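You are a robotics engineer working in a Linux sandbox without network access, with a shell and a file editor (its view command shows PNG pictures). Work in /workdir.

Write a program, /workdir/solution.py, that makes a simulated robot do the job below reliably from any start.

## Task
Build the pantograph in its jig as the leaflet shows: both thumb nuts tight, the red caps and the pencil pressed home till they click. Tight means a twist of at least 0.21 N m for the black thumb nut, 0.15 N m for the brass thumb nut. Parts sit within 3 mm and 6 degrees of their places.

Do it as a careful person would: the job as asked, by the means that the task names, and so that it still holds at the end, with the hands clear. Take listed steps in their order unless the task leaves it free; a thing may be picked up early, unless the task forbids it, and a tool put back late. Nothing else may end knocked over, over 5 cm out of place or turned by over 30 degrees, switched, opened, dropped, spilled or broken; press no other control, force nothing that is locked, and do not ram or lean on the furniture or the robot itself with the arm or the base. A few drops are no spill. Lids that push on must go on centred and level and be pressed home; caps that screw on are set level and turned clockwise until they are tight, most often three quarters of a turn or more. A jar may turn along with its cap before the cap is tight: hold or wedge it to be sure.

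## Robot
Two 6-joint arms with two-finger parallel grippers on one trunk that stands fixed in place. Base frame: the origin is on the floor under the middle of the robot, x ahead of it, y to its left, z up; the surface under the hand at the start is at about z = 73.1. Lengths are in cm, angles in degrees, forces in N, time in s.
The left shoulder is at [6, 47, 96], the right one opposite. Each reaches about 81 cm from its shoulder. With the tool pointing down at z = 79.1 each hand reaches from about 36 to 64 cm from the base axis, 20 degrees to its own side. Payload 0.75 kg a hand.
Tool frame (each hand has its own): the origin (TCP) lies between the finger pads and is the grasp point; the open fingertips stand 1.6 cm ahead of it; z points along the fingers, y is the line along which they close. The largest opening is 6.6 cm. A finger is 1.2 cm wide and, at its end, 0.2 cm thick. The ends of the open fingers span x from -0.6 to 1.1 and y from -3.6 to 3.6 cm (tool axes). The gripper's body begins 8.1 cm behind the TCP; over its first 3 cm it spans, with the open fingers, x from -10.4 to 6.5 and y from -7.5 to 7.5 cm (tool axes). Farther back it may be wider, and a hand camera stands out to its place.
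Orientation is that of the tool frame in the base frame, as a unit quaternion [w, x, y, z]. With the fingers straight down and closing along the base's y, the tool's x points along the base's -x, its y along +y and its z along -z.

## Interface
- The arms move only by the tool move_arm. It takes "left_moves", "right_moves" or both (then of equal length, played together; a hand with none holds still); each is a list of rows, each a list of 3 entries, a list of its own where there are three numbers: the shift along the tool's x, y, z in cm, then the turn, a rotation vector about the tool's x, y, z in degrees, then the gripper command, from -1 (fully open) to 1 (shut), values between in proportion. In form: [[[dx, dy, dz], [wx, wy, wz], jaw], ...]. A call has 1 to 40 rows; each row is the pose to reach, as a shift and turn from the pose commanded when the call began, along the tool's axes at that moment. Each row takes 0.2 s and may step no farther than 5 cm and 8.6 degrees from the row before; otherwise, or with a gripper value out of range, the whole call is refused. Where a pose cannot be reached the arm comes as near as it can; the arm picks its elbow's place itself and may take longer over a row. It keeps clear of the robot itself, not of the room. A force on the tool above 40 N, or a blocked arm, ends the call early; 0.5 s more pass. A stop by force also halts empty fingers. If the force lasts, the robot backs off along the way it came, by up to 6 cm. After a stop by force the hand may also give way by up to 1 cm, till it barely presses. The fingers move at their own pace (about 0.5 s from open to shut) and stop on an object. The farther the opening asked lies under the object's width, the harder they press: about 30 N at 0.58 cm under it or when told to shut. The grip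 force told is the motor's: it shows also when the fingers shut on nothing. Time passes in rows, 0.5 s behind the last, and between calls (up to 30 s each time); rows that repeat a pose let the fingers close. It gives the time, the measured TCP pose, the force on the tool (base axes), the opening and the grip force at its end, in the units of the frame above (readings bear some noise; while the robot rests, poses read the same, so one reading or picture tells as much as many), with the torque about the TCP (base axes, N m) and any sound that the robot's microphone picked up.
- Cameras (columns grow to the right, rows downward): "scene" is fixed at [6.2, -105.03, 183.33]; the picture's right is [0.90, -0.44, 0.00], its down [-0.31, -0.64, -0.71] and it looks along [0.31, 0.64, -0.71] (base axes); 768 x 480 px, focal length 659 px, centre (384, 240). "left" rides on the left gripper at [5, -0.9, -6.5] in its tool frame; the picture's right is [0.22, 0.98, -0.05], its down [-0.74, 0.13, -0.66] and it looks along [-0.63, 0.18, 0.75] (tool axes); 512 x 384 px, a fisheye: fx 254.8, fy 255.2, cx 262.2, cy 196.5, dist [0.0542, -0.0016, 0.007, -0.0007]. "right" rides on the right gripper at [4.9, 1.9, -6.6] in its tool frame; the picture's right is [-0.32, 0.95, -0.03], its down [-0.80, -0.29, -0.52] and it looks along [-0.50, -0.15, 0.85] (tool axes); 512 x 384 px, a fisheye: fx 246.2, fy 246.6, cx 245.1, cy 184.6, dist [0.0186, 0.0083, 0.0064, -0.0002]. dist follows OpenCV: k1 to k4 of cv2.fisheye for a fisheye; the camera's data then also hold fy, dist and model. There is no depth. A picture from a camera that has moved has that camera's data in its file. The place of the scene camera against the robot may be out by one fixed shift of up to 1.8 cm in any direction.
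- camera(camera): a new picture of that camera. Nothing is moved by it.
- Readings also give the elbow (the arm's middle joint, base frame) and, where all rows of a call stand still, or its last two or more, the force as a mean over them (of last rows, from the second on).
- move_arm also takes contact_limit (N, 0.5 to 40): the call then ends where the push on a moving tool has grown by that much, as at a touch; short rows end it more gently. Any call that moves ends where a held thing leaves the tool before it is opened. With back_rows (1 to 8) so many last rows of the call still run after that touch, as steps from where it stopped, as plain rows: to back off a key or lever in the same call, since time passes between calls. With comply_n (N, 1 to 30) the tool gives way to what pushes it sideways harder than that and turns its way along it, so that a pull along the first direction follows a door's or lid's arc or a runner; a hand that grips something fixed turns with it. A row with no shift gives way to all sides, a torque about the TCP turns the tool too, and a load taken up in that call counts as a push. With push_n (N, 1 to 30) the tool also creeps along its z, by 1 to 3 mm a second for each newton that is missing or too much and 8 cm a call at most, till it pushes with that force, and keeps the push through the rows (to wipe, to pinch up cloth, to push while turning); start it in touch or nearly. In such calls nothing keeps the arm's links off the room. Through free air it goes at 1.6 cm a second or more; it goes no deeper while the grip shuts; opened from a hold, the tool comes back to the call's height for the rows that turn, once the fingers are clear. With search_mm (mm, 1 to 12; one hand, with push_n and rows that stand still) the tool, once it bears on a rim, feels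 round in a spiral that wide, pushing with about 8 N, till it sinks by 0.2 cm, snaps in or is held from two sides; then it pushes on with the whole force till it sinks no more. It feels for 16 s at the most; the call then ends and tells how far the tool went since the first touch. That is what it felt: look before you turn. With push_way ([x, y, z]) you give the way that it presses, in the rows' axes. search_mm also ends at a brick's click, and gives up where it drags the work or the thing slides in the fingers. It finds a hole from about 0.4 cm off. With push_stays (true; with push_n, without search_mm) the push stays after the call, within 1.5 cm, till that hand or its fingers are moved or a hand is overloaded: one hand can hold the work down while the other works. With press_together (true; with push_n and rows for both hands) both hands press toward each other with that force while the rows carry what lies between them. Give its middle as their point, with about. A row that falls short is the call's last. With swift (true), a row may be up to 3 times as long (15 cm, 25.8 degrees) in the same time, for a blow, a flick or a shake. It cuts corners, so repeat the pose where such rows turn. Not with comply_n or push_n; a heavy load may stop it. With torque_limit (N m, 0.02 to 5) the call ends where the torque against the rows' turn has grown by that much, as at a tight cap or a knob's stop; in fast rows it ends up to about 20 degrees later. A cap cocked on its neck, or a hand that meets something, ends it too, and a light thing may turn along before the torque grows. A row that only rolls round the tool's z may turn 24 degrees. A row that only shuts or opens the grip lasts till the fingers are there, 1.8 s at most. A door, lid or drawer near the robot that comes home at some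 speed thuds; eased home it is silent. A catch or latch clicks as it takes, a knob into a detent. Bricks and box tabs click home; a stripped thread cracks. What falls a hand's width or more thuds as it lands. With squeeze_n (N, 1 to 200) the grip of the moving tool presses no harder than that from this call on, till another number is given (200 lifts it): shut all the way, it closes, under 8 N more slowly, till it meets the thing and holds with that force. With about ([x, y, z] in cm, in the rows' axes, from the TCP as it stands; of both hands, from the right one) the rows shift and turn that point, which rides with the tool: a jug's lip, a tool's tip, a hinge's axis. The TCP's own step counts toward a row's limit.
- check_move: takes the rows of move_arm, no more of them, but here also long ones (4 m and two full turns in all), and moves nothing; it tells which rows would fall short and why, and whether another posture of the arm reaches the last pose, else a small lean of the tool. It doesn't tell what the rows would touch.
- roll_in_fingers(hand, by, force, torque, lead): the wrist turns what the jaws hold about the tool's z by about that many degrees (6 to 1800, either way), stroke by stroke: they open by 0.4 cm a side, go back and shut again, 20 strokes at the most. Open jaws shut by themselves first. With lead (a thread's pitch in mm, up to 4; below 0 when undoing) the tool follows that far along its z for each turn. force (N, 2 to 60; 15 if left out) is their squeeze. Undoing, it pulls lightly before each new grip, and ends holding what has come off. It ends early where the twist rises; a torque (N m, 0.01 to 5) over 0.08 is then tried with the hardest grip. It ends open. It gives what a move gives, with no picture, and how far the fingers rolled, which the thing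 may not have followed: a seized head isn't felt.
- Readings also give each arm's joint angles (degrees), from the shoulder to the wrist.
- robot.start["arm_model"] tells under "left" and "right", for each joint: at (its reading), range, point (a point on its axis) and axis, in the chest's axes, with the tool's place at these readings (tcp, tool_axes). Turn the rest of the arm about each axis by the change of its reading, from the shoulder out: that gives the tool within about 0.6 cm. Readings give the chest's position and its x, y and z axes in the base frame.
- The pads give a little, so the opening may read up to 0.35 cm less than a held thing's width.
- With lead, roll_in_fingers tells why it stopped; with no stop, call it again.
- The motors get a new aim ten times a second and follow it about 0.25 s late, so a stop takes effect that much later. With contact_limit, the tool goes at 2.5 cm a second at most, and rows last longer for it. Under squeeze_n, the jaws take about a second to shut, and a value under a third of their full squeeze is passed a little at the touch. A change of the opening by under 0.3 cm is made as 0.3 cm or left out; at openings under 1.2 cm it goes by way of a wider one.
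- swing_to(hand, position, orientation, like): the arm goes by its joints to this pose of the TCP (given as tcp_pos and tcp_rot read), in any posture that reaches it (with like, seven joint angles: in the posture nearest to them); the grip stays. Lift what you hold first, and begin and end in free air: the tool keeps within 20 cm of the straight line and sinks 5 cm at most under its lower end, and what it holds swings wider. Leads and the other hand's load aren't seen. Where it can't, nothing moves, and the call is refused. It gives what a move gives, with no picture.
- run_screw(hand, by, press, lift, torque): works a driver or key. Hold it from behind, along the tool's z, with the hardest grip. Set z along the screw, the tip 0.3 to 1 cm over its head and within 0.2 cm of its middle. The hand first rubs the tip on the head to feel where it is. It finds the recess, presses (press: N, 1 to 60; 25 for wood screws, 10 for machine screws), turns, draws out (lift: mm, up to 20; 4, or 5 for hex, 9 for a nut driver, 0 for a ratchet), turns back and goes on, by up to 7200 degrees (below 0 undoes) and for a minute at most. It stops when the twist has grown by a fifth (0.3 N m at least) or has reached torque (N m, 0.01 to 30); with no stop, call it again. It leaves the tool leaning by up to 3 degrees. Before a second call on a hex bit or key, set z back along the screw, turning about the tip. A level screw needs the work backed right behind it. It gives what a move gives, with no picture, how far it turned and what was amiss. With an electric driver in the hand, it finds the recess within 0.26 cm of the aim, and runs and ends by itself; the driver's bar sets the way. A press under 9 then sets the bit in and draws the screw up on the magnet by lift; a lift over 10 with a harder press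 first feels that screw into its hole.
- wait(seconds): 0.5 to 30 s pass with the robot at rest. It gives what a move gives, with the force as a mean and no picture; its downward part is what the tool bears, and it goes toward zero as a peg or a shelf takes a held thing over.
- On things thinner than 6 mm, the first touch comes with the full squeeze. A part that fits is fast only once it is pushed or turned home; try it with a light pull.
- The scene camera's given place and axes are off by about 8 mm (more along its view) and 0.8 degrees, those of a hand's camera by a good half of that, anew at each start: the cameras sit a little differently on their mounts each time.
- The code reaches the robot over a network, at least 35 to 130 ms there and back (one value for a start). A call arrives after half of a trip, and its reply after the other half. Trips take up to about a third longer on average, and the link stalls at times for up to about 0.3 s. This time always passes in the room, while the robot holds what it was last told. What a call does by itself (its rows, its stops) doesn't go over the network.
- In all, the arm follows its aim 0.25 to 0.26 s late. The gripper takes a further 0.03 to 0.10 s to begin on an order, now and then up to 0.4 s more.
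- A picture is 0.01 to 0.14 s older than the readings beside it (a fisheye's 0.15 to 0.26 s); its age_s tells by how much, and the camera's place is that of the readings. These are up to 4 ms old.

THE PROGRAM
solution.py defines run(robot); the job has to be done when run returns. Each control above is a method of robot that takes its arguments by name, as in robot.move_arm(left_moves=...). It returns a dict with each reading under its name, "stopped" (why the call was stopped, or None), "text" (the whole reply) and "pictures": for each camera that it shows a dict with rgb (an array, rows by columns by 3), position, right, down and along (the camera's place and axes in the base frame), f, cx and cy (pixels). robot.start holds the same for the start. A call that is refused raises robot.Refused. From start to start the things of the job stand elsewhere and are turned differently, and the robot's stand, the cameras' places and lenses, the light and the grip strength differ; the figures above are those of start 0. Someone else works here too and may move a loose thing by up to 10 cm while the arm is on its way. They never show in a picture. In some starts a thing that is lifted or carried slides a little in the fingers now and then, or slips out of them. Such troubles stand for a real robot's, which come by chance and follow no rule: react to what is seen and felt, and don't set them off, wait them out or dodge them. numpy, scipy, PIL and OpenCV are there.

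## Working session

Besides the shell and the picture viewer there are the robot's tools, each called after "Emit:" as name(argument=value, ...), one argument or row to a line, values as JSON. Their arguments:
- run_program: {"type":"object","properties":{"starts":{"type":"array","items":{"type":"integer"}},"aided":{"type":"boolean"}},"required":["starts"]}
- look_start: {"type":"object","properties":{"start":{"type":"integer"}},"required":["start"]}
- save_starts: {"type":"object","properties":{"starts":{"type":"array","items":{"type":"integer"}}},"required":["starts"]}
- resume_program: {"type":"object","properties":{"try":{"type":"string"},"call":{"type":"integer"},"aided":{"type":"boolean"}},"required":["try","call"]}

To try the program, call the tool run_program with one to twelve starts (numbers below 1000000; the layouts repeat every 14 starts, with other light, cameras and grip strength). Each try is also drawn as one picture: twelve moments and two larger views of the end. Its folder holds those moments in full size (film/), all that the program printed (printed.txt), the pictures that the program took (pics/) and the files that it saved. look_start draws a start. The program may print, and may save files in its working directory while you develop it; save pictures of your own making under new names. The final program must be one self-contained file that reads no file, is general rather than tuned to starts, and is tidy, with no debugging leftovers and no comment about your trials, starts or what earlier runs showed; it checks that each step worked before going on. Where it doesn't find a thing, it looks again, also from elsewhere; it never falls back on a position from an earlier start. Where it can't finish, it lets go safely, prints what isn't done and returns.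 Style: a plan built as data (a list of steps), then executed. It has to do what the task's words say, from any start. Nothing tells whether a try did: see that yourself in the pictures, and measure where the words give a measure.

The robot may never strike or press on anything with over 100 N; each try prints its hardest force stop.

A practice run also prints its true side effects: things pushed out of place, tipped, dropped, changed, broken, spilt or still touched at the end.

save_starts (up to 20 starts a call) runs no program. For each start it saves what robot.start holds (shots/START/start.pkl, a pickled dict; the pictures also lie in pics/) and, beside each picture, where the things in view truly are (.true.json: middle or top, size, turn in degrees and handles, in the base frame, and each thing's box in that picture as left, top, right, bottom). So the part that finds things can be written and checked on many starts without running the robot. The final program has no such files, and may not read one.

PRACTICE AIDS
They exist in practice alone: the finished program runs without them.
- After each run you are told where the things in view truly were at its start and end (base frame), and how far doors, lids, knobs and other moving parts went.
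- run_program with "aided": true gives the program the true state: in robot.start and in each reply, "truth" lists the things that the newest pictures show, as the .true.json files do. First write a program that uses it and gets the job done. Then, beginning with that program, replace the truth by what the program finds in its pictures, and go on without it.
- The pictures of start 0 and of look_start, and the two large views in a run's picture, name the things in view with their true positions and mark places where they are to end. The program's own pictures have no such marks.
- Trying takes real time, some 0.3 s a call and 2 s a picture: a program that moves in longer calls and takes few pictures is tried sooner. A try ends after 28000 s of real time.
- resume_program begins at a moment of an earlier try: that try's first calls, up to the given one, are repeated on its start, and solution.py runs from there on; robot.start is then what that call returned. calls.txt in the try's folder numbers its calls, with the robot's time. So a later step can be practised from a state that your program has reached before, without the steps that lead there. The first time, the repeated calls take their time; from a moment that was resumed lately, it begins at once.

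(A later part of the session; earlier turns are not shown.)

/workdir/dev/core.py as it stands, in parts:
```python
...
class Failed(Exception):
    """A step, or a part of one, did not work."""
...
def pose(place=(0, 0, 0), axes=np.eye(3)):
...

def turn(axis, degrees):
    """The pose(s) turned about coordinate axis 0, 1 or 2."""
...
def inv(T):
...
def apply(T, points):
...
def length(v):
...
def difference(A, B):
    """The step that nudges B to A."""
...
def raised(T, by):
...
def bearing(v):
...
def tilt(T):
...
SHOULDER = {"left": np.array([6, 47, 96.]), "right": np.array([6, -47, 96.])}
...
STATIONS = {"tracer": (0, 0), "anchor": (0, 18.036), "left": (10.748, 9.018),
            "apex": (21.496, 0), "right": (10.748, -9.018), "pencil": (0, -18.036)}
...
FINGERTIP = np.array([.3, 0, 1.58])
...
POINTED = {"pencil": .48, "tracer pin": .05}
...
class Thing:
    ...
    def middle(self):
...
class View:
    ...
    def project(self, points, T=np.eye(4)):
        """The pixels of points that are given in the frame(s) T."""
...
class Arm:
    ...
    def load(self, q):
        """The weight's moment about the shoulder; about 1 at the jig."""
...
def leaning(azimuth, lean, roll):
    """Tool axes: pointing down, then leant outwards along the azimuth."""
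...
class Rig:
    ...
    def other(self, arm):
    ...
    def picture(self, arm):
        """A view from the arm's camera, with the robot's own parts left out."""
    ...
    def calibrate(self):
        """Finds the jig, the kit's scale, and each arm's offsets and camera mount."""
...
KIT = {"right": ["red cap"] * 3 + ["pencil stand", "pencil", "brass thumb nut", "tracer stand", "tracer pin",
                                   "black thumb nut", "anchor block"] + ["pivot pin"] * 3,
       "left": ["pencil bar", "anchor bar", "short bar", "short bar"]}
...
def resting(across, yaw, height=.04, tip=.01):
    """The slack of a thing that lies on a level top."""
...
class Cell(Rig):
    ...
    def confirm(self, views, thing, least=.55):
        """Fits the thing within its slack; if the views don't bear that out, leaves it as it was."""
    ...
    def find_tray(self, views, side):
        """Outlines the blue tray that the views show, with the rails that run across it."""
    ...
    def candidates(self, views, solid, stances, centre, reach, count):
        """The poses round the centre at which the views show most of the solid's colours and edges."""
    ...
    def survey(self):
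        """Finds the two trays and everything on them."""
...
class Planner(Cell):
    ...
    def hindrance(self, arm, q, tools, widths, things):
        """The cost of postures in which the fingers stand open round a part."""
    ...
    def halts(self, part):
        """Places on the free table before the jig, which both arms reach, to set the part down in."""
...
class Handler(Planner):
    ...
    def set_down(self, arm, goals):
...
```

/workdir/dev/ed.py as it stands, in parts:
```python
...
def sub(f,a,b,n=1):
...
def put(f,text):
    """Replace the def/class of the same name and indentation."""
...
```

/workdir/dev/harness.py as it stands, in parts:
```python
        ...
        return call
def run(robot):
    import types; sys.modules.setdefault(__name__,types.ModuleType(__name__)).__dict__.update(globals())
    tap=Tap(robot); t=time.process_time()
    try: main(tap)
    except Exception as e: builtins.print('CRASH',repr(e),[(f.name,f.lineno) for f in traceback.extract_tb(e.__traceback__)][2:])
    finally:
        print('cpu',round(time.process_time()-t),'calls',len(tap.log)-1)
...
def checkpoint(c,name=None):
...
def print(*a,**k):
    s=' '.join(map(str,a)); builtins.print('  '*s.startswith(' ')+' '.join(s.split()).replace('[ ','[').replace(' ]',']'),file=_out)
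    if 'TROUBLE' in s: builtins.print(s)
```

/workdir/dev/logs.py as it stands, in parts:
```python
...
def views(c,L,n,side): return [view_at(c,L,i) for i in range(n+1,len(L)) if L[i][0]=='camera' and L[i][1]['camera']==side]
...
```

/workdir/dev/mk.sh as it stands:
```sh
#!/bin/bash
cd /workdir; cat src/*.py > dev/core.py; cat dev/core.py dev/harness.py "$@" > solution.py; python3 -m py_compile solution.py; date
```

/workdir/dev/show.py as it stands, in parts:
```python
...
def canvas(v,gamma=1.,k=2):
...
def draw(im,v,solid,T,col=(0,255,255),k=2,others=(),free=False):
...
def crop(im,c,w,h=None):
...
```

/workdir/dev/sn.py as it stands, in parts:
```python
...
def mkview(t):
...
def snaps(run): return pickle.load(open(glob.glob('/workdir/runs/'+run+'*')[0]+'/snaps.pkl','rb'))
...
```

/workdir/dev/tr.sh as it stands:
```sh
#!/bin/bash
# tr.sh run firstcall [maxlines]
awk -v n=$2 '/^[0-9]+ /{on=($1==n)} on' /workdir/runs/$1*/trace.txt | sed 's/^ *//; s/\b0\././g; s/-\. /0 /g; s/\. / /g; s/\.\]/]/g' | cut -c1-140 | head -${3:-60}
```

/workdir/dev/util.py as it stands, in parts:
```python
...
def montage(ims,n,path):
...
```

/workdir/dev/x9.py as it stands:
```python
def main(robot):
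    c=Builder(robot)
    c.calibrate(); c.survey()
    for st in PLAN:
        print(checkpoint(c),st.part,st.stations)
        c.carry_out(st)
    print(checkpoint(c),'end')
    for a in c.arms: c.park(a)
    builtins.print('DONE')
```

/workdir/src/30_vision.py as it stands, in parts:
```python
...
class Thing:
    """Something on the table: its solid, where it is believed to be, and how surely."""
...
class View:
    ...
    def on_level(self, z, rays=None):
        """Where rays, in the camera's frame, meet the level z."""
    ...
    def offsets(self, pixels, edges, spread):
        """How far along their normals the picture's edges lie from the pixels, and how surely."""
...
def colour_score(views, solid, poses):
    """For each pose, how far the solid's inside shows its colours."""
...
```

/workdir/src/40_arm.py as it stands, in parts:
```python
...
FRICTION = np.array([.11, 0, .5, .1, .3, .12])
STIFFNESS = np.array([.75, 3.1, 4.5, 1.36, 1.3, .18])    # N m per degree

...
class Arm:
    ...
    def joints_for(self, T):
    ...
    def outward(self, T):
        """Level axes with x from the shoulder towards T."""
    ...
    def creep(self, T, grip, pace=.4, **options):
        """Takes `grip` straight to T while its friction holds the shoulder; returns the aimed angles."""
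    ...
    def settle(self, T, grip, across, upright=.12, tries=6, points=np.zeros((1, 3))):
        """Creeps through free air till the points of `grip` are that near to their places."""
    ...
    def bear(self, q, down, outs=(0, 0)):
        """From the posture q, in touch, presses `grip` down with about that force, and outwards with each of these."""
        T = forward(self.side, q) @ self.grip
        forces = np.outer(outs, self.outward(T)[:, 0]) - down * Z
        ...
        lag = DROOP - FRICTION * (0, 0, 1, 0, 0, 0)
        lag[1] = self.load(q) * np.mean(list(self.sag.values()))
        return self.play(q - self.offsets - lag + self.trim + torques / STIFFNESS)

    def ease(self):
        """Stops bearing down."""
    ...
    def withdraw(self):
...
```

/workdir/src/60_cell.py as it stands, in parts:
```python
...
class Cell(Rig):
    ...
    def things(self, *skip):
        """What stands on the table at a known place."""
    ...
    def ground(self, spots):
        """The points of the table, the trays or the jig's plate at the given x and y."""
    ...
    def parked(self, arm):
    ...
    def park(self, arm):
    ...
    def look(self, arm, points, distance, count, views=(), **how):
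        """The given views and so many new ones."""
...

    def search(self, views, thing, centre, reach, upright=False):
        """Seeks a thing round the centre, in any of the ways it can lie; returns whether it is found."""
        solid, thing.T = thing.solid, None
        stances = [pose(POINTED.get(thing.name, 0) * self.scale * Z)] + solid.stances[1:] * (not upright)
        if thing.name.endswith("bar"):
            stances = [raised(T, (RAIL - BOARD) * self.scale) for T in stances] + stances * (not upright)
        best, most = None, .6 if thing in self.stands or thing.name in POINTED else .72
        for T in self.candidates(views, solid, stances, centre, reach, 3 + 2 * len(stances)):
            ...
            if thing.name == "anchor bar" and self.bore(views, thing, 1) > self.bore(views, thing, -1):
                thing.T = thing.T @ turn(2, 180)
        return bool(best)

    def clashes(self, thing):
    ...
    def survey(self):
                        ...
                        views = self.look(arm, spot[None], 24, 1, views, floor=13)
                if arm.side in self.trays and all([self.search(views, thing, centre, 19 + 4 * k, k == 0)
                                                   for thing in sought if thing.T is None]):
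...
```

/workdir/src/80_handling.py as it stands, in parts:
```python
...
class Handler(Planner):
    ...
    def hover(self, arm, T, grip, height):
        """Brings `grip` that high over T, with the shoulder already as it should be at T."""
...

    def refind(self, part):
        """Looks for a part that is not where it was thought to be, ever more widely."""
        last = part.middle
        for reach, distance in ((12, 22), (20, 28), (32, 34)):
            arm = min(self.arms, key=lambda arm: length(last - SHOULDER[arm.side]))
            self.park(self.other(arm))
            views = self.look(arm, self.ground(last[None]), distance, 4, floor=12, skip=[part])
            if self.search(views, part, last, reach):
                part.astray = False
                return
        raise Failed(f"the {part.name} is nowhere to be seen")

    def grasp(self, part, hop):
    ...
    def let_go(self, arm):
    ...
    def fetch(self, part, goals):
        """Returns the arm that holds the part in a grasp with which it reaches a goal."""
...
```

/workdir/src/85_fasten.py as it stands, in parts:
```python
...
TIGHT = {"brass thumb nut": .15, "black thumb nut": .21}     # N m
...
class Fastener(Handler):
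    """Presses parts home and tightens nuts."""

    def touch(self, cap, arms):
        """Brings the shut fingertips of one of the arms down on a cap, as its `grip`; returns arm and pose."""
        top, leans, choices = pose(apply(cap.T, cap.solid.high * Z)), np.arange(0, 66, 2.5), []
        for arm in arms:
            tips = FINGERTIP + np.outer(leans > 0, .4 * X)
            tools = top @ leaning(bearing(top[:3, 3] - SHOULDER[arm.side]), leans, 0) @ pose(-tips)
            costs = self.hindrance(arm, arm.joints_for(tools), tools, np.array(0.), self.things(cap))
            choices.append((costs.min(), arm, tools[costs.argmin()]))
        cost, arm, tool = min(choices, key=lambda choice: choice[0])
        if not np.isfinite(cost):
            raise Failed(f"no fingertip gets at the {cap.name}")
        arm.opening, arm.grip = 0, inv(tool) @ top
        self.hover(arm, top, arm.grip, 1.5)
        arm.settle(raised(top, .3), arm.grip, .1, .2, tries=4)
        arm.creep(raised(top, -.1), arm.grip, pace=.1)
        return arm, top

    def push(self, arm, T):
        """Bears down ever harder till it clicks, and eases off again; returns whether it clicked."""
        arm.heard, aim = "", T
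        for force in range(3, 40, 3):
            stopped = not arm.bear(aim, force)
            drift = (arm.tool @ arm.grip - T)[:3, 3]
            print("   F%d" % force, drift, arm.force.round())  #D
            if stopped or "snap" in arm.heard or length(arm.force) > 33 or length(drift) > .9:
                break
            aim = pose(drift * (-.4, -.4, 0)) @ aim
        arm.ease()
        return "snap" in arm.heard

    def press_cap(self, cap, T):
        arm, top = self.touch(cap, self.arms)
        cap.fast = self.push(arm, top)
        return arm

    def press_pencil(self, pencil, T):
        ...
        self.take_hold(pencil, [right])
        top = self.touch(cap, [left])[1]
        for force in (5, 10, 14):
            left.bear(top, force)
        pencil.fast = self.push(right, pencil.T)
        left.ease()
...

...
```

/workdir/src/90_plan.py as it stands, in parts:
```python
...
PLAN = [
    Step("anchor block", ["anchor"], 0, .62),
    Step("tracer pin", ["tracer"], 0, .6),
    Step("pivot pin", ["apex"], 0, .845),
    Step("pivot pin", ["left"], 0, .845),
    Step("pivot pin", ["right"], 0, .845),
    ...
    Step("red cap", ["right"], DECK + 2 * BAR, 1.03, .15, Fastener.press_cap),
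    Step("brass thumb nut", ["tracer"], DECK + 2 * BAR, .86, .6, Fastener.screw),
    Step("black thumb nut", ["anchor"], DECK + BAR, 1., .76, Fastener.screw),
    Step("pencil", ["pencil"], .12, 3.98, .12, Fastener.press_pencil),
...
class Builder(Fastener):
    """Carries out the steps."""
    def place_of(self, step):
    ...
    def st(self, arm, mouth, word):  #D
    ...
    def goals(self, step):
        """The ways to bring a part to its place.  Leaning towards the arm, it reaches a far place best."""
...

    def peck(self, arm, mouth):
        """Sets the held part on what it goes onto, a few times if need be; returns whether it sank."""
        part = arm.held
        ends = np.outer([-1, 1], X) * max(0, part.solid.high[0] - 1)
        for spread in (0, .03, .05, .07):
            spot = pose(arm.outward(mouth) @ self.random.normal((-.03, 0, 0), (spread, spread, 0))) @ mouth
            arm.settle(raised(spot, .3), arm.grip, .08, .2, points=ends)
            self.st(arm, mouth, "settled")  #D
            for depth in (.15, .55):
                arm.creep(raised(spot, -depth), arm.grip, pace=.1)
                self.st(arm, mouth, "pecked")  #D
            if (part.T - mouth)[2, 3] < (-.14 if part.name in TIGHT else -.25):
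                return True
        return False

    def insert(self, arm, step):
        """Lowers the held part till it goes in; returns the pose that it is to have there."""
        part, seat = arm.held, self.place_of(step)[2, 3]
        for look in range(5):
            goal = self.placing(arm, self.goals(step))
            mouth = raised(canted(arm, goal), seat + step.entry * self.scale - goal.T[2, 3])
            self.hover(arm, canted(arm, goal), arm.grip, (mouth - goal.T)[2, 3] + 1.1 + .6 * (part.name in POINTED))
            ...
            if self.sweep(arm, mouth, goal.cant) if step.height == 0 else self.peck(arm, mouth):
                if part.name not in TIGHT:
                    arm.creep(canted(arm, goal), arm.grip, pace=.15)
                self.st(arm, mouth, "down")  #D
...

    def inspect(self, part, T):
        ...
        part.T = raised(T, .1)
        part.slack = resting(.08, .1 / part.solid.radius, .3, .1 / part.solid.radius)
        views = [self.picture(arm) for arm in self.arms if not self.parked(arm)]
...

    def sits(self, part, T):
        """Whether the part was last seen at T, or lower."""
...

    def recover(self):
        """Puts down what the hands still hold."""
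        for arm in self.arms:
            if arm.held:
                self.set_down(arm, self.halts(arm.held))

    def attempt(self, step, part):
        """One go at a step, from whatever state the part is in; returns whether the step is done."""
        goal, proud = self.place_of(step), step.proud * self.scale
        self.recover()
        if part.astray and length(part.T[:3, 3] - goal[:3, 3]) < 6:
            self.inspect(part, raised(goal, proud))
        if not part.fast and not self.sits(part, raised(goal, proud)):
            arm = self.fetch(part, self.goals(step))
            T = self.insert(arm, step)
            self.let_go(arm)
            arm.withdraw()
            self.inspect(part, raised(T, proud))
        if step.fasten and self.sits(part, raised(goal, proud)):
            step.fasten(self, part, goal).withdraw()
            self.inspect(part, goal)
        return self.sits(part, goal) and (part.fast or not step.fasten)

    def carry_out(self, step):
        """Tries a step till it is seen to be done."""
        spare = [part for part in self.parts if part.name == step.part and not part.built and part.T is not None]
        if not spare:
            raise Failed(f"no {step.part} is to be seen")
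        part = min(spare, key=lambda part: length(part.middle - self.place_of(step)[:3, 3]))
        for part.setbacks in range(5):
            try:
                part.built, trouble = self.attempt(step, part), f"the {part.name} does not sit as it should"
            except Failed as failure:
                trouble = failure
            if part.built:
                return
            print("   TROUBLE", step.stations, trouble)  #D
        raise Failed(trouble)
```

```bash
cd /workdir/dev; python sn.py 034_start15 'brass thumb nut'; python sn.py 034_start15 'tracer pin'; grep -A6 "brass thumb\|black thumb" ../runs/034_start27/trace.txt | cut -c1-90; grep -A9 "tracer pin" ../runs/034_start15/trace.txt | cut -c1-90; K=4 W=300 RAW=1 python sn.py 034_start15 52 54
```

```text
51 n564 grasp  0.81 | 52 n576 in_hand  0.70 | 53 n602 in_hand  0.70 | 54 n633 in_hand  0.67 | 55 n662 in_hand  0.73 | 56 n666 in_hand  0.74 | 57 n688 in_hand  0.84 | 58 n696 grasp NO  0.00
5 n114 grasp  0.72 | 6 n122 in_hand  0.61 | 7 n135 inspect  0.63
519 brass thumb nut ['tracer']
  picked right w 2.43/2.54 m 0.84 lean 4 [0.03 0.01 0.47] [0.05 0.02 0.47]
  grip [-0.05 0.01 0.04 0.16 -0.51 -0.23] m 0.76 [47.3 54.1 53.3 -0.2 69.2 0.2] 0
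  settled [-0.03 0.06 0.28] [0.1 0.1 -0.] [-9. -0. -2.]
  pecked [0.06 0.03 0.1] [0.2 -0.4 -0.1] [8. 1. 0.]
  pecked [0.09 0.03 -0.23] [-0.1 -1. 0.] [12. 1. 5.]
  down [0.09 0.03 -0.23] [-0.1 -1. 0.] [12. 1. 5.]
--
617 black thumb nut ['anchor']
  picked right w 3.19/3.23 m 0.72 lean 45 [0.26 -0.23 0.58] [0.3 -0.25 0.63]
  grip [0.04 0.05 0.07 0.07 -0.22 0.53] m 0.72 [56. 65.3 43.1 1.2 29.2 -0.7] 0
  settled [-0.07 0.02 0.35] [-0.3 1.4 0.1] [13. 1. -1.]
  pecked [-0.09 0.03 -0.25] [0. 0.2 0.] [12. 1. -2.]
  pecked [0.05 0.01 -0.27] [-0.1 -1. 0.1] [10. 0. 2.]
  down [0.05 0.01 -0.27] [-0.1 -1. 0.1] [10. 0. 2.]
112 tracer pin ['tracer']
  picked right w 0.46/0.59 m 0.72 lean 15 [0.18 -0.1 1.86] [0.21 -0.12 1.87]
  grip [-0.05 -0.04 0.17 1.11 -1.82 -1.04] m 0.61 [47.7 60. 44.1 2. 69.9 -10.2] 5
  settled [-0.11 0.01 0.89] [0.1 -0.4 0.] [-6. -0. -2.]
  landed [-0.27 -0.04 -0.03] [-0.1 -1.1 0.2] [16. -1. 3.]
  swept [-0.03 -0.02 -0.52] [-0. -2.1 0.1] [12. -0. -1.]
  sunk [-0. -0.03 -0.54] [-0.1 -2.3 0.1] [13. 0. 3.]
  down [-0. -0.03 -0.54] [-0.1 -2.3 0.1] [14. -1. 3.]
  seated True 0.63 134 [-0. -0.04 0.06 -0.59 0.84 0.05]
135 pivot pin ['apex']
```

View /workdir/tmp/m.png

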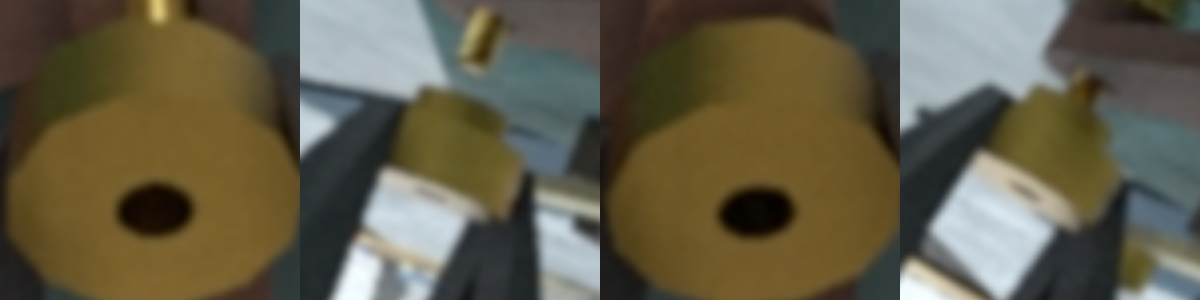

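```bash
cd /workdir/dev; cat > over.py <<'E'
"""over.py run checkpoint station snapidx... : overlays all built parts round a station"""
from sn import *
import os
S=snaps(sys.argv[1]); n,c,L=load(sys.argv[1],'cell_%04d.pkl'%int(sys.argv[2])); k=int(os.environ.get('K',5)); W=int(os.environ.get('W',400)); ims=[]
at=apply(c.jig.T,np.append(STATIONS[sys.argv[3]],2.5)*c.scale)
for i in map(int,sys.argv[4:]):
    for t in S[i]['views'][-int(os.environ.get('N',1)):]:
        for over in (0,1):
            v=mkview(t); im=canvas(v,.6,k)
            if over:
                for p in [c.jig]+[p for p in c.parts if p.built]: draw(im,v,p.solid,p.T,k=k)
            ims.append(crop(im,v.project(at)*k,W))
montage(ims,4,'/workdir/tmp/m.png')
E
K=4 W=330 python over.py 034_start15 562 tracer 52 54
```

```text
(no output)
```

View /workdir/tmp/m.png

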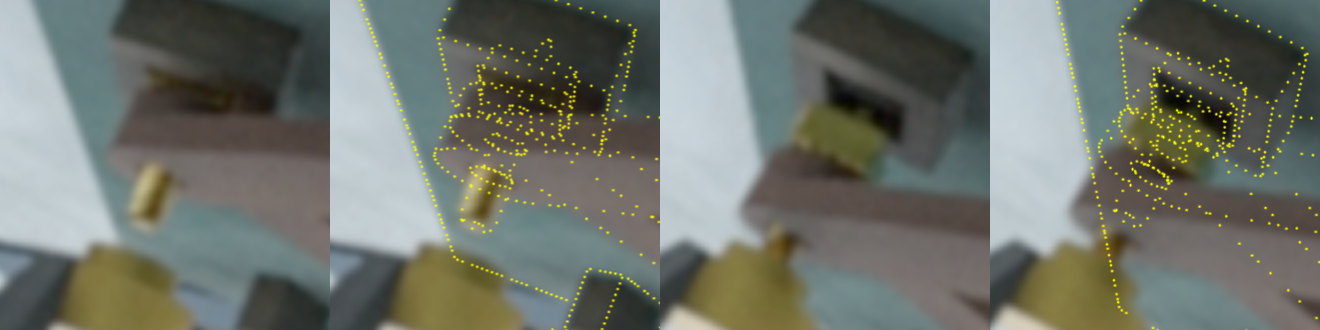

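```bash
cd /workdir
grep -n "class Thing" -A16 src/30_vision.py; cd dev; python sn.py 034_start14 | cut -c1-400; sed -n 1,12p ../runs/034_start14/trace.txt | cut -c1-150; cat t2.py | head -40
```

```text
7:class Thing:
8-    """Something on the table: its solid, where it is believed to be, and how surely."""
9-
10-    def __init__(self, name, solid, T):
11-        self.name, self.solid, self.T = name, solid, T
12-        self.slack = np.zeros((6, 6))    # maps six unit errors to a step (see nudge)
13-        self.match = 0.                  # the share of its edges that the last pictures showed
14-        self.seen = 0                    # how many edge points were in view there
15-        self.built, self.fast, self.astray, self.setbacks = False, False, False, 0
16-
17-    @property
18-    def middle(self):
19-        return apply(self.T, self.solid.middle)
20-
21-    def hides(self, eye, points, grow=-.01):
22-        back = inv(self.T)
23-        return self.solid.hides(apply(back, eye), apply(back, points), grow)
0 n102 grasp anchor block 0.60 | 1 n120 grasp anchor block 0.67 | 2 n131 in_hand anchor block 0.69 | 3 n142 inspect anchor block 0.63 | 4 n144 grasp tracer pin 0.64 | 5 n153 in_hand tracer pin 0.56 | 6 n163 inspect tracer pin 0.57 | 7 n165 grasp pivot pin 0.71 | 8 n174 in_hand pivot pin 0.55 | 9 n184 inspect pivot pin 0.66 | 10 n186 grasp pivot pin 0.72 | 11 n198 in_hand pivot pin 0.70 | 12 n209 i
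100 anchor block ['anchor']
  picked right w 0.72/0.73 m 0.60 lean 30 [0.25 -0.15 2.06] [0.29 -0.17 2.]
  [108] move_arm: stopped in row 5 (right hand): the held thing left the tool; the commanded pose is now the measured one []
  TROUBLE ['anchor'] the anchor block slipped from the fingers
  picked right w 0.72/0.73 m 0.67 lean 35 [0.4 -0.23 2.12] [0.33 -0.19 2.03]
  grip [0.02 0.07 0.14 -1.52 -0.03 -0.01] m 0.69 [52.1 59.7 50.5 10. 41.1 -17.] 2.5
  settled [-0.08 0.03 0.49] [-0. 2.8 0.1] [-7. -0. -2.]
  landed [-0.27 -0.15 -0.06] [-0. 2.6 0.] [9. -1. -2.]
  swept [0.19 0.05 -0.32] [0.1 0.6 0.1] [11. -1. 2.]
  sunk [0.22 0.05 -0.34] [0.1 0.4 0.2] [10. -1. 2.]
  down [0.21 0.05 -0.34] [0.1 0.4 0.2] [9. 0. 2.]
  seated True 0.63 238 [-0.02 -0.04 0.05 -0.02 0.34 0.34]
from logs import *
NAMES={'red cap':'pivot cap','pencil':'green pencil'}
def truths(L):
    T={}
    for e in L:
        if isinstance(e[2],dict):
            for t in e[2].get('truth') or []: T[t['name'],tuple(t['centre'])]=t
    return list(T.values())
if __name__=='__main__':
  for run in sys.argv[1:]:
    n0,_,_=load('018_start'+run,'cal.pkl'); n,c,L=load('018_start'+run); TR=truths(L); c.parts=[]; c.stands=[]; c.solids=make_parts(c.scale); out=[]; t=time.time(); P=[];Q=[]
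    for a in c.arms:
        V=views(c,L[:n+1],n0,a.side); tr=c.find_tray(V,a.side); out.append('[%d: %.1f %.1f %d]'%(len(V),*tr.solid.high[:2]*2,len(tr.solid.planes)))
        for name in KIT[a.side]:
            p=Thing(name,c.solids[name],None); (c.stands if 'stand' in name else c.parts).append(p)
            if not c.search(V,p,tr.T[:3,3],19,True): out.append(name+' MISSING'); continue
            if 'stand' in name: out.append('s%.2f'%p.match); continue
            if name=='anchor bar': out.append('(%.2f %.2f)'%(c.bore(V,p,-1),c.bore(V,p,1)))
            tt=min([t for t in TR if t['name']==NAMES.get(name,name)],key=lambda t:length(p.middle-t['centre'])); P.append(p.middle);Q.append(tt['centre'])
            dy=wrap(bearing(p.T[:3,0])-tt['yaw'],360/p.solid.symmetry)
            out.append('%.2f'%p.match+(' %s OFF'%name if length(p.middle-tt['centre'])>1.5 else '')+(' %s YAW %d'%(name,dy) if abs(dy)>2 and p.solid.symmetry<9 else ''))
    P=np.array(P);Q=np.array(Q); R=Rotation.align_vectors(Q-Q.mean(0),P-P.mean(0))[0]; e=R.apply(P-P.mean(0))+Q.mean(0)-Q
    print(run,' '.join(out),'err',np.abs(e).max(0),'t',round(time.time()-t))
    #lf=[t for t in TR if t['name']=='leaflet'][0]; print('    leaflet',R.inv().apply(lf['centre']-Q.mean(0))+P.mean(0)-c.walls[1].T[:3,3],lf['size'],lf['yaw'],lf['tilt'])
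```

```bash
cd /workdir/dev; cat > t8.py <<'E'
"""t8.py run survey_call side : draws the survey views with the found parts"""
from logs import *
n,c,L=load(sys.argv[1],'cell_%04d.pkl'%int(sys.argv[2])); side=sys.argv[3]
V=views(c,L[:n+1],0,side); print(len(V))
for p in c.parts+c.stands:
    if p.name in KIT[side]: print(p.name,None if p.T is None else (p.middle.round(1),'%.2f'%p.match,round(float(tilt(p.T)))),end='; ')
ims=[]
for i in map(int,sys.argv[4:]):
    v=V[i]; im=canvas(v,.8,2)
    for p in c.parts+c.stands:
        if p.T is not None and p.name in KIT[side]: draw(im,v,p.solid,p.T,k=2)
    ims.append(crop(im,v.project(c.trays[side].T[:3,3])*2,560))
montage(ims,2,'/workdir/tmp/m.png')
E
python t8.py 034_start14 100 right -14 -12
```

```text
29
red cap (array([ 42.2, -54.4,  74.4]), '0.73', 1); red cap (array([ 44.9, -47.6,  74.4]), '0.74', 0); red cap (array([ 46.6, -39.5,  74.4]), '0.70', 0); pencil (array([ 55. , -56.2,  78.7]), '0.65', 0); brass thumb nut (array([ 48.6, -46.1,  74.4]), '0.79', 0); tracer pin (array([ 48.2, -54.5,  75.4]), '0.65', 0); black thumb nut (array([ 54.9, -49.4,  74.4]), '0.78', 0); anchor block (array([ 56.4, -42.9,  75.2]), '0.70', 0); pivot pin (array([ 40.1, -45.4,  75.7]), '0.68', 0); pivot pin (array([ 36.5, -49.4,  75.6]), '0.65', 0); pivot pin None; pencil stand (array([ 55. , -56.2,  76.1]), '0.64', 0); tracer stand (array([ 48.2, -54.5,  74.2]), '0.70', 0); 
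```

View /workdir/tmp/m.png

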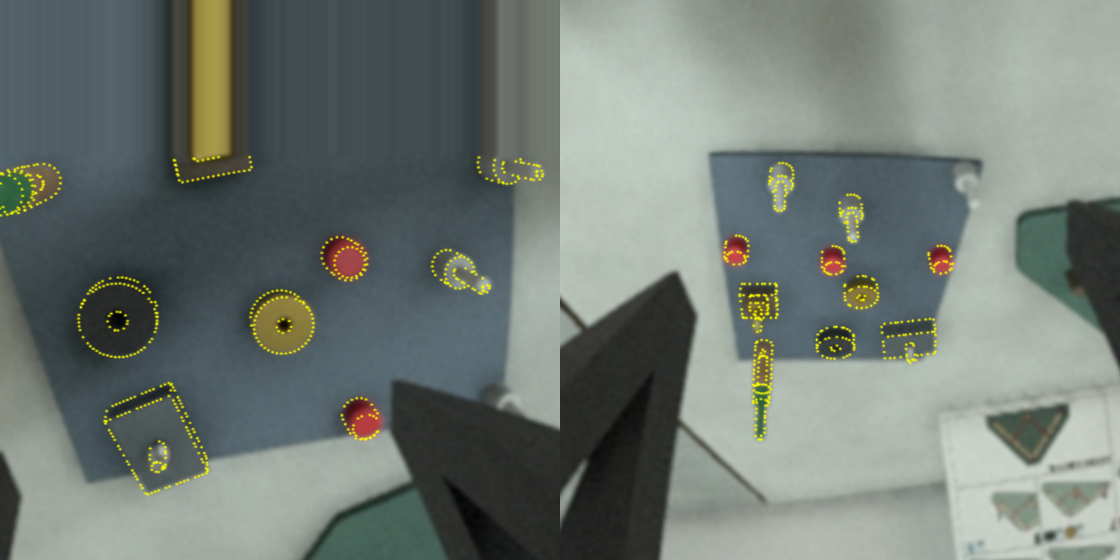

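```bash
cd /workdir/dev; python - <<'E'
from logs import *
n,c,L=load('034_start14','cell_0100.pkl'); V=views(c,L[:n+1],0,'right')
pin=[p for p in c.parts if p.T is None][0]; tr=c.trays['right']
print(tr.T[:3,3],tr.solid.high*2,c.scale*22.83,c.scale*17.65)
v=V[-12]; P=v.on_level(tr.T[2,3]); uv=v.project(P); ctr=v.project(tr.T[:3,3]); k=length(uv-(ctr+np.array([965-840,178-280])/2)).argmin(); g=P[k]; print(g,apply(inv(tr.T),g))
for a in (-18,-12,-6):
    W=V[a:][:6]; tr=c.find_tray(W,'right'); print(a,tr.solid.high*2,apply(inv(tr.T),g))
    t=Thing('pivot pin',pin.solid,pose(g)); t.slack=resting(.4,.1,.08); print(c.confirm(W,t,.3),t.match,t.seen,t.T[:3,3],colour_score(W,t.solid,t.T))
    print(np.array([T[:3,3] for T in c.candidates(W,pin.solid,[np.eye(4)],tr.T[:3,3],19,5)]).round(1).tolist())
E
grep -n "def dull" -A12 ../src/30_vision.py; grep -n "def colour_score" -A32 ../src/30_vision.py
```

```text
[ 47.88 -47.6   73.76] [23.47 18.19  0.  ] 23.605694248326024 18.249693538456167
[ 39.82 -37.32  73.76] [10.32 -8.02  0.  ]
-18 [23.28 18.55  0.  ] [10.35 -7.71  0.  ]
True 0.5318746367219671 228 [ 38.81 -37.54  73.79] 0.6923986707444086
[[39.2, -37.5, 73.8], [38.3, -37.5, 73.1], [39.2, -45.3, 73.8], [41.0, -45.9, 73.8], [39.2, -36.6, 73.8]]
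-12 [23.35 17.96  0.  ] [10.22 -7.89  0.  ]
True 0.5522597120341115 241 [ 38.85 -37.53  73.77] 0.7679792058585926
[[39.0, -37.6, 73.8], [38.4, -36.7, 73.1], [35.7, -49.9, 73.8], [41.1, -45.4, 73.8], [38.1, -37.6, 73.1]]
-6 [23.47 18.19  0.  ] [10.32 -8.02  0.  ]
True 0.5422036885143743 236 [ 38.85 -37.54  73.75] 0.8020543818109486
[[39.1, -37.8, 73.8], [38.2, -37.2, 73.1], [35.5, -49.5, 73.8], [41.2, -45.6, 73.8], [39.1, -45.3, 73.8]]
65:    def dull(self, rays, colour):
66-        """Notes that the colour is to be expected along these rays."""
67-        self.odd[self.pixels_of(rays) & (likeness(self.tint, COLOURS[colour]) > .5)] = .2
68-
69-    def project(self, points, T=np.eye(4)):
70-        """The pixels of points that are given in the frame(s) T."""
71-        p = apply(inv(self.T) @ T, points)
72-        radius = np.hypot(p[..., 0], p[..., 1]) + 1e-9
73-        angle = np.arctan2(radius, p[..., 2])
74-        spread = angle * np.polyval(self.bend, np.minimum(angle * angle, 2.)) / radius
75-        return self.centre + self.focal * p[..., :2] * spread[..., None]
76-
77-    def unproject(self, pixels):
149:def colour_score(views, solid, poses):
150-    """For each pose, how far the solid's inside shows its colours."""
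151-    good, count = 0, 4
152-    for view in views:
153-        at, shown = view.index(view.project(solid.inner, poses))
154-        good = good + (likeness(view.tint[at], solid.inner_tints) * view.odd[at] * shown).sum(-1)
155-        count = count + shown.sum(-1)
156-    return good / count
157-
158-
159-def edge_score(views, solid, poses, width, others=()):
160-    """For each of several like poses, how far the solid's edges lie on the pictures' edges."""
161-    good, count = np.zeros(len(poses)), 6
162-    for view in views:
163-        edges = view.edges(solid, poses[0], others)
164-        some = slice(None, None, len(edges.points) // 50 + 1)
165-        direction = np.rint(bearing(edges.normals[some]) / 22.5).astype(int) % 8
166-        at, shown = view.index(view.project(edges.points[some], poses))
167-        good += np.where(shown, view.ridge(width)[(direction,) + at], .2).sum(-1)
168-        count += len(direction)
169-    return good / count
170-
171-
172-def grope(views, thing, others=()):
173-    """The pose within the thing's slack that suits the pictures best, to a pixel or two."""
174-    random, best = np.random.default_rng(1), np.zeros((1, 6))
175-    for spread, width in ((1.2, 2), (.5, 2), (.25, 0), (.12, 0)):
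176-        tries = np.vstack([best, best[random.integers(len(best), size=600)]
177-                           + random.normal(size=(600, 6)) * spread])
178-        steps = tries @ thing.slack.T
179-        poses = pose(thing.T[:3, 3] + steps[:, :3],
180-                     Rotation.from_rotvec(steps[:, 3:]).as_matrix() @ thing.T[:3, :3])
181-        score = edge_score(views, thing.solid, poses, width, others) - .003 * (tries**2).sum(1)
```

```bash
cd /workdir; python - <<'E'
import sys; sys.path.insert(0,'dev')
from ed import *
sub('src/30_vision.py','''        self.built, self.fast, self.astray, self.setbacks = False, False, False, 0

    @property
    def middle(self):
        return apply(self.T, self.solid.middle)
''','''        self.astray = T is None          # it has to be looked for
        self.sought = None               # where it was last looked for
        self.caught = False              # it hangs on to the linkage and must not be lifted
        self.fast, self.built, self.setbacks = False, False, 0

    @property
    def middle(self):
        return self.sought if self.T is None else apply(self.T, self.solid.middle)
''')
sub('src/60_cell.py','''    def search(self, views, thing, centre, reach, upright=False):
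        """Seeks a thing round the centre, in any of the ways it can lie; returns whether it is found."""
        solid, thing.T = thing.solid, None
''','''    def search(self, views, thing, centre, reach, misses, upright=False):
        """Seeks a thing round the centre, the less choosy the more often it was missed; returns whether it is found."""
        solid, thing.T, thing.sought = thing.solid, None, centre
''')
sub('src/60_cell.py','''best, most = None, .6 if thing in self.stands or thing.name in POINTED else .72''','''best, most = None, .6 if thing in self.stands or thing.name in POINTED else .72 - .045 * misses''')
sub('src/60_cell.py','''                thing.T = thing.T @ turn(2, 180)
        return bool(best)''','''                thing.T = thing.T @ turn(2, 180)
        thing.astray = not best
        return bool(best)''')
sub('src/60_cell.py','19 + 4 * k, k == 0)','19 + 4 * k, k, k == 0)')
put('src/80_handling.py','''
    def refind(self, part):
        """Looks for a part that is not where it was thought to be, ever more widely."""
        last = part.middle
        for misses, (reach, distance) in enumerate(((12, 22), (20, 28), (32, 34))):
            arm = min(self.arms, key=lambda arm: length(last - SHOULDER[arm.side]))
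            self.park(self.other(arm))
            views = self.look(arm, self.ground(last[None]), distance, 4, floor=12, skip=[part])
            if self.search(views, part, last, reach, misses):
                return
        raise Failed(f"the {part.name} is nowhere to be seen")
''')
sub('src/40_arm.py','[.75, 3.1, 4.5, 1.36, 1.3, .18]','[.75, 3.1, 4.5, 1.36, 2, .18]')
sub('src/40_arm.py','lag[1] = self.load(q) * np.mean(list(self.sag.values()))','lag[1] = self.load(q) * (.65 * self.sag[1] + .35 * self.sag[-1])')
put('src/85_fasten.py','''
    def touch(self, cap, arms):
        """Brings the shut fingertips of one of the arms down on a cap, as its `grip`; returns arm and pose."""
        top, leans, choices = pose(apply(cap.T, cap.solid.high * Z)), np.arange(0, 68, 1.5), []
        tips = FINGERTIP + np.outer(leans > 0, .4 * X)
        for arm, short in itertools.product(arms, (0, .2, .4, .6)):
            spot = pose(-short * arm.outward(top)[:, 0]) @ top
            tools = spot @ leaning(bearing(top[:3, 3] - SHOULDER[arm.side]), leans, 0) @ pose(-tips)
            q = arm.joints_for(tools)
            costs = self.hindrance(arm, q, tools, np.array(0.), self.things(cap)) + 40 * short**2
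            costs += np.fmax(q[:, 1] - arm.offsets[1] - 66, 0)**2
            choices.append((costs.min(), arm, tools[costs.argmin()], spot))
        cost, arm, tool, spot = min(choices, key=lambda choice: choice[0])
        if not np.isfinite(cost):
            raise Failed(f"no fingertip gets at the {cap.name}")
        arm.opening, arm.grip = 0, inv(tool) @ spot
        self.hover(arm, spot, arm.grip, 1.5)
        arm.settle(raised(spot, .3), arm.grip, .1, .2, tries=4)
        arm.creep(raised(spot, -.1), arm.grip, pace=.1)
        print("   touch", arm.side, arm.q.round(1), (arm.tool @ arm.grip - top)[:3, 3] @ arm.outward(top))  #D
        return arm, spot
''')
put('src/85_fasten.py','''
    def push(self, arm, T):
        """Bears down ever harder, rocking a little so that nothing binds; returns whether it clicked."""
        arm.heard, q, out = "", arm.q, 0
        for force in (5, 10, 14, 18, 22, 26, 29, 32):
            going = arm.bear(q, force, out + 5 * np.array([0, -1, -1, 1, 1, 0]))
            drift = (arm.tool @ arm.grip - T)[:3, 3] @ arm.outward(T)
            print("   F%d" % force, "%.1f" % out, drift, (arm.force @ arm.outward(T)).round())  #D
            if not going or "snap" in arm.heard or arm.force[2] > 33 or length(drift) > .9:
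                break
            out = np.clip(out - 15 * drift[0], -10, 10)
        arm.ease()
        return "snap" in arm.heard
''')
sub('src/85_fasten.py','''        top = self.touch(cap, [left])[1]
        for force in (5, 10, 14):
            left.bear(top, force)
''','''        q = self.touch(cap, [left])[0].q
        for force in (5, 10, 14):
            left.bear(q, force)
''')
sub('src/85_fasten.py','cap.fast = self.push(arm, top)','cap.caught = cap.fast = self.push(arm, top)')
sub('src/85_fasten.py','pencil.fast = self.push(','pencil.caught = pencil.fast = self.push(')
sub('src/90_plan.py','''    def peck(self, arm, mouth):''','''    def tug(self, arm):
        """Whether the held part resists a light pull to the side."""
        start = arm.held.T
        axes = arm.outward(start)
        arm.creep(pose(axes @ (0, .8, .1)) @ start, arm.grip)
        moved = (arm.held.T - start)[:3, 3] @ axes[:, 1]
        print("   tug", (arm.held.T - start)[:3, 3] @ axes)  #D
        if moved < .4:
            arm.creep(start, arm.grip)
        return moved < .4

    def peck(self, arm, mouth):''')
put('src/90_plan.py','''
    def peck(self, arm, mouth):
        """Sets the held part on what it goes onto, a few times if need be; returns whether it went on.

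        Pressed down, a part slides away from the arm; so a close-fitting cap is landed short.
        """
        part = arm.held
        ends = np.outer([-1, 1], X) * max(0, part.solid.high[0] - 1.7)
        short, pace = (.17, .05) if part.name == "red cap" else (.03, .1)
        for spread in (0, .03, .05, .07):
            spot = pose(arm.outward(mouth) @ self.random.normal((-short, 0, 0), (spread, spread, 0))) @ mouth
            arm.settle(raised(spot, .7 if part.name in TIGHT else .3), arm.grip, .08, .2, points=ends)
            self.st(arm, mouth, "settled")  #D
            for depth in (.15, .55):
                arm.creep(raised(spot, -depth), arm.grip, pace=pace)
                self.st(arm, mouth, "pecked")  #D
            part.caught = part.name in TIGHT and self.tug(arm)
            if part.caught or (part.name not in TIGHT and (part.T - mouth)[2, 3] < -.25):
                return True
        return False
''')
sub('src/90_plan.py','if part.name not in TIGHT:\n                    arm.creep(canted','if not part.caught:\n                    arm.creep(canted')
sub('src/90_plan.py','.86, .6, Fastener.screw','.86, .7, Fastener.screw')
sub('src/90_plan.py','1., .76, Fastener.screw','1., .84, Fastener.screw')
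sub('src/90_plan.py','part.slack = resting(.08, .1 / part.solid.radius, .3, .1 / part.solid.radius)','part.slack = resting(.08, .1 / part.solid.radius, .3, .1 / max(part.solid.radius, 2))')
put('src/90_plan.py','''
    def attempt(self, step, part):
        """One go at a step, from whatever state the part is in; returns whether the step is done."""
        goal, proud = self.place_of(step), step.proud * self.scale
        self.recover()
        if part.setbacks and length(part.middle - apply(goal, part.solid.middle)) < 5:
            self.inspect(part, goal if part.fast else raised(goal, proud), anew=True)
        if not part.caught and not self.sits(part, raised(goal, proud)):
            arm = self.fetch(part, self.goals(step))
            T = self.insert(arm, step)
            self.let_go(arm)
            arm.withdraw()
            self.inspect(part, raised(T, proud))
        if step.fasten and not part.fast and self.sits(part, raised(goal, proud)):
            step.fasten(self, part, goal).withdraw()
            self.inspect(part, goal)
        return self.sits(part, goal) and (part.fast or not step.fasten)
''')
put('src/90_plan.py','''
    def inspect(self, part, T, anew=False):
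        """Looks for the part at about T: with the hands that are near, or else from new places."""
        part.T = raised(T, .1)
        part.slack = resting(.08, .1 / part.solid.radius, .3, .1 / max(part.solid.radius, 2))
        views = [self.picture(arm) for arm in self.arms if not anew and not self.parked(arm)]
        part.astray = len(views) < 2 or not self.confirm(views, part, .45)
        if part.astray:
            arm = min(self.arms, key=lambda arm: length(part.middle - SHOULDER[arm.side]))
            views = self.look(arm, apply(part.T, part.solid.inner), 11 + part.solid.radius,
                              1 if views else 3, views, skip=[part])
            part.astray = not self.confirm(views, part, .45)
        print("   seated", not part.astray, "%.2f" % part.match, part.seen, difference(part.T, T) * [1, 1, 1, 57, 57, 57])  #D
''')
put('src/90_plan.py','''
    def carry_out(self, step):
        """Tries a step till it is seen to be done."""
        spare = [part for part in self.parts if part.name == step.part and not part.built]
        part = min(spare, key=lambda part: length(part.middle - self.place_of(step)[:3, 3]) + 100 * part.astray)
        for part.setbacks in range(6):
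            try:
                part.built, trouble = self.attempt(step, part), f"the {part.name} does not sit as it should"
            except Failed as failure:
                trouble = str(failure)
            if part.built:
                return
            print("   TROUBLE", step.stations, trouble)  #D
        raise Failed(trouble)
''')
E
dev/mk.sh dev/x9.py; cat dev/t4.py; dev/tr.sh 034_start19 78 24 | cut -c1-100
```

```text
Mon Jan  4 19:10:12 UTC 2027
from logs import *
def world(path):
    n,c=Unp(open('/workdir/runs/'+path,'rb')).load(); S=make_parts(c.scale)
    for p in c.parts: p.solid=S[p.name]; p.__dict__.setdefault('setbacks',0); p.__dict__.setdefault('built',False)
    for a in c.arms: a.reading=PARKED.copy()
    return c
if __name__=='__main__':
  for run in sys.argv[2:]:
    c=world(sorted(glob.glob('/workdir/runs/'+run+'/cell_0*.pkl'))[0][14:]); print('==',run)
    for k,st in enumerate(PLAN):
        G=c.place_of(st); p=min([p for p in c.parts if p.name==st.part and not p.built],key=lambda p:length(p.middle-G[:3,3])); t=time.time(); s=''
        if sys.argv[1]=='all' or k in eval(sys.argv[1]):
          try:
            for _ in range(3):
                h=c.next_hop(p,c.goals(st)); a=h.arm; T0=p.T@h.grasp; a.held=p; a.grip=inv(h.grasp); a.width=h.width
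                try: g=c.placing(a,c.goals(st) if h.to is None else [h.to]); p.T=canted(a,g)
                finally: a.held=None
                s+=' %s lean %d tip %s q %s ->%s cant %s'%(a.side[0],180-tilt(T0)+.5,apply(h.grasp,FINGERTIP)[::2].round(1),a.joints_for(T0)[[2,5]].round(),a.joints_for(p.T@h.grasp)[1:].round(),g.cant)
                if h.to is None: break
          except Failed as e: s+=str(e)
          print(st.part[:10],st.stations[-1],' '.join(s.split()),'t%.1f'%(time.time()-t))
        p.T=G; p.built=True
78 anchor block ['anchor']
picked right w 3.18/3.24 m .65 lean 25 [.24  .92] [.19 0 .87]
picked left w .69/.69 m .79 lean 0 [.03 .07 1.71] [ 0 1.8]
grip [-.01 .04 .01 -1.54 -.1 -.25] m .74 [-38.1 46.2 72.7 .5 65.9 -10.5] 2.5
settled [.12 -.04 .72] [-.2 1.8 -.2] [-2 1 -2]
landed [-.18 -.02 -.03] [-.1 1.2 -.1] [10 -1 4]
swept [.08 .08 -.22] [-.1 -.3 .1] [5  6]
sunk [.17 .1 -.26] [ -1.3 -] [7 1 6]
down [.18 .1 -.25] [ -2 -] [7  6]
seated True .71 193 [-.13  .33 -.05 10.82 -.76]
TROUBLE ['anchor'] the anchor block does not sit as it should
picked left w .69/.69 m .77 lean 4 [ -.11 1.94] [0 -.06 1.81]
[124] move_arm: stopped in row 4 (left hand): the held thing left the tool; the commanded pose is no
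TROUBLE ['anchor'] the anchor block slipped from the fingers
seated True .67 151 [-.05 -.03 .05 1.05 -.23 .12]
```

```bash
cd /workdir; python - <<'E'
import sys; sys.path.insert(0,'dev')
from ed import *
s=open('src/90_plan.py').read().rstrip('\n')
s+='''

    def retire(self):
        """Empties the hands and takes them clear of the work."""
        for arm in sorted(self.arms, key=lambda arm: not arm.held) * 2:
            try:
                self.recover()
                self.park(arm)
            except (Failed, self.robot.Refused) as trouble:
                print("Clearing the hands:", trouble)
                if arm.held:
                    self.let_go(arm)


def run(robot):
    builder, steps = Builder(robot), list(PLAN)
    try:
        builder.calibrate()
        builder.survey()
        while steps:
            print(checkpoint(builder), steps[0].part, steps[0].stations)  #D
            builder.carry_out(steps[0])
            steps.pop(0)
        print(checkpoint(builder), "end")  #D
        print("The pantograph is built.")
    except (Failed, robot.Refused) as trouble:
        print("Stopped:", trouble)
        print("Not done:", ", ".join(f"{step.part} at {'-'.join(step.stations)}" for step in steps))
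    builder.retire()
'''
open('src/90_plan.py','w').write(s)
sub('src/90_plan.py','except Failed as failure:','except (Failed, self.robot.Refused) as failure:')
put('src/90_plan.py','''
    def recover(self):
        """Puts down what the hands still hold."""
        for arm in self.arms:
            if arm.held and arm.held.caught:
                self.let_go(arm)
            elif arm.held:
                self.set_down(arm, self.halts(arm.held))
''')
sub('dev/harness.py','def run(robot):','job=run\ndef run(robot):')
sub('dev/harness.py',"if 'TROUBLE' in s: builtins.print(s)","if 'TROUBLE' in s or s.startswith(('Stopped','The pant','Clearing')): builtins.print(s)")
open('dev/x9.py','w').write('main=job\n')
E
dev/mk.sh dev/x9.py
```

```text
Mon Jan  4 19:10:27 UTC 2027
```

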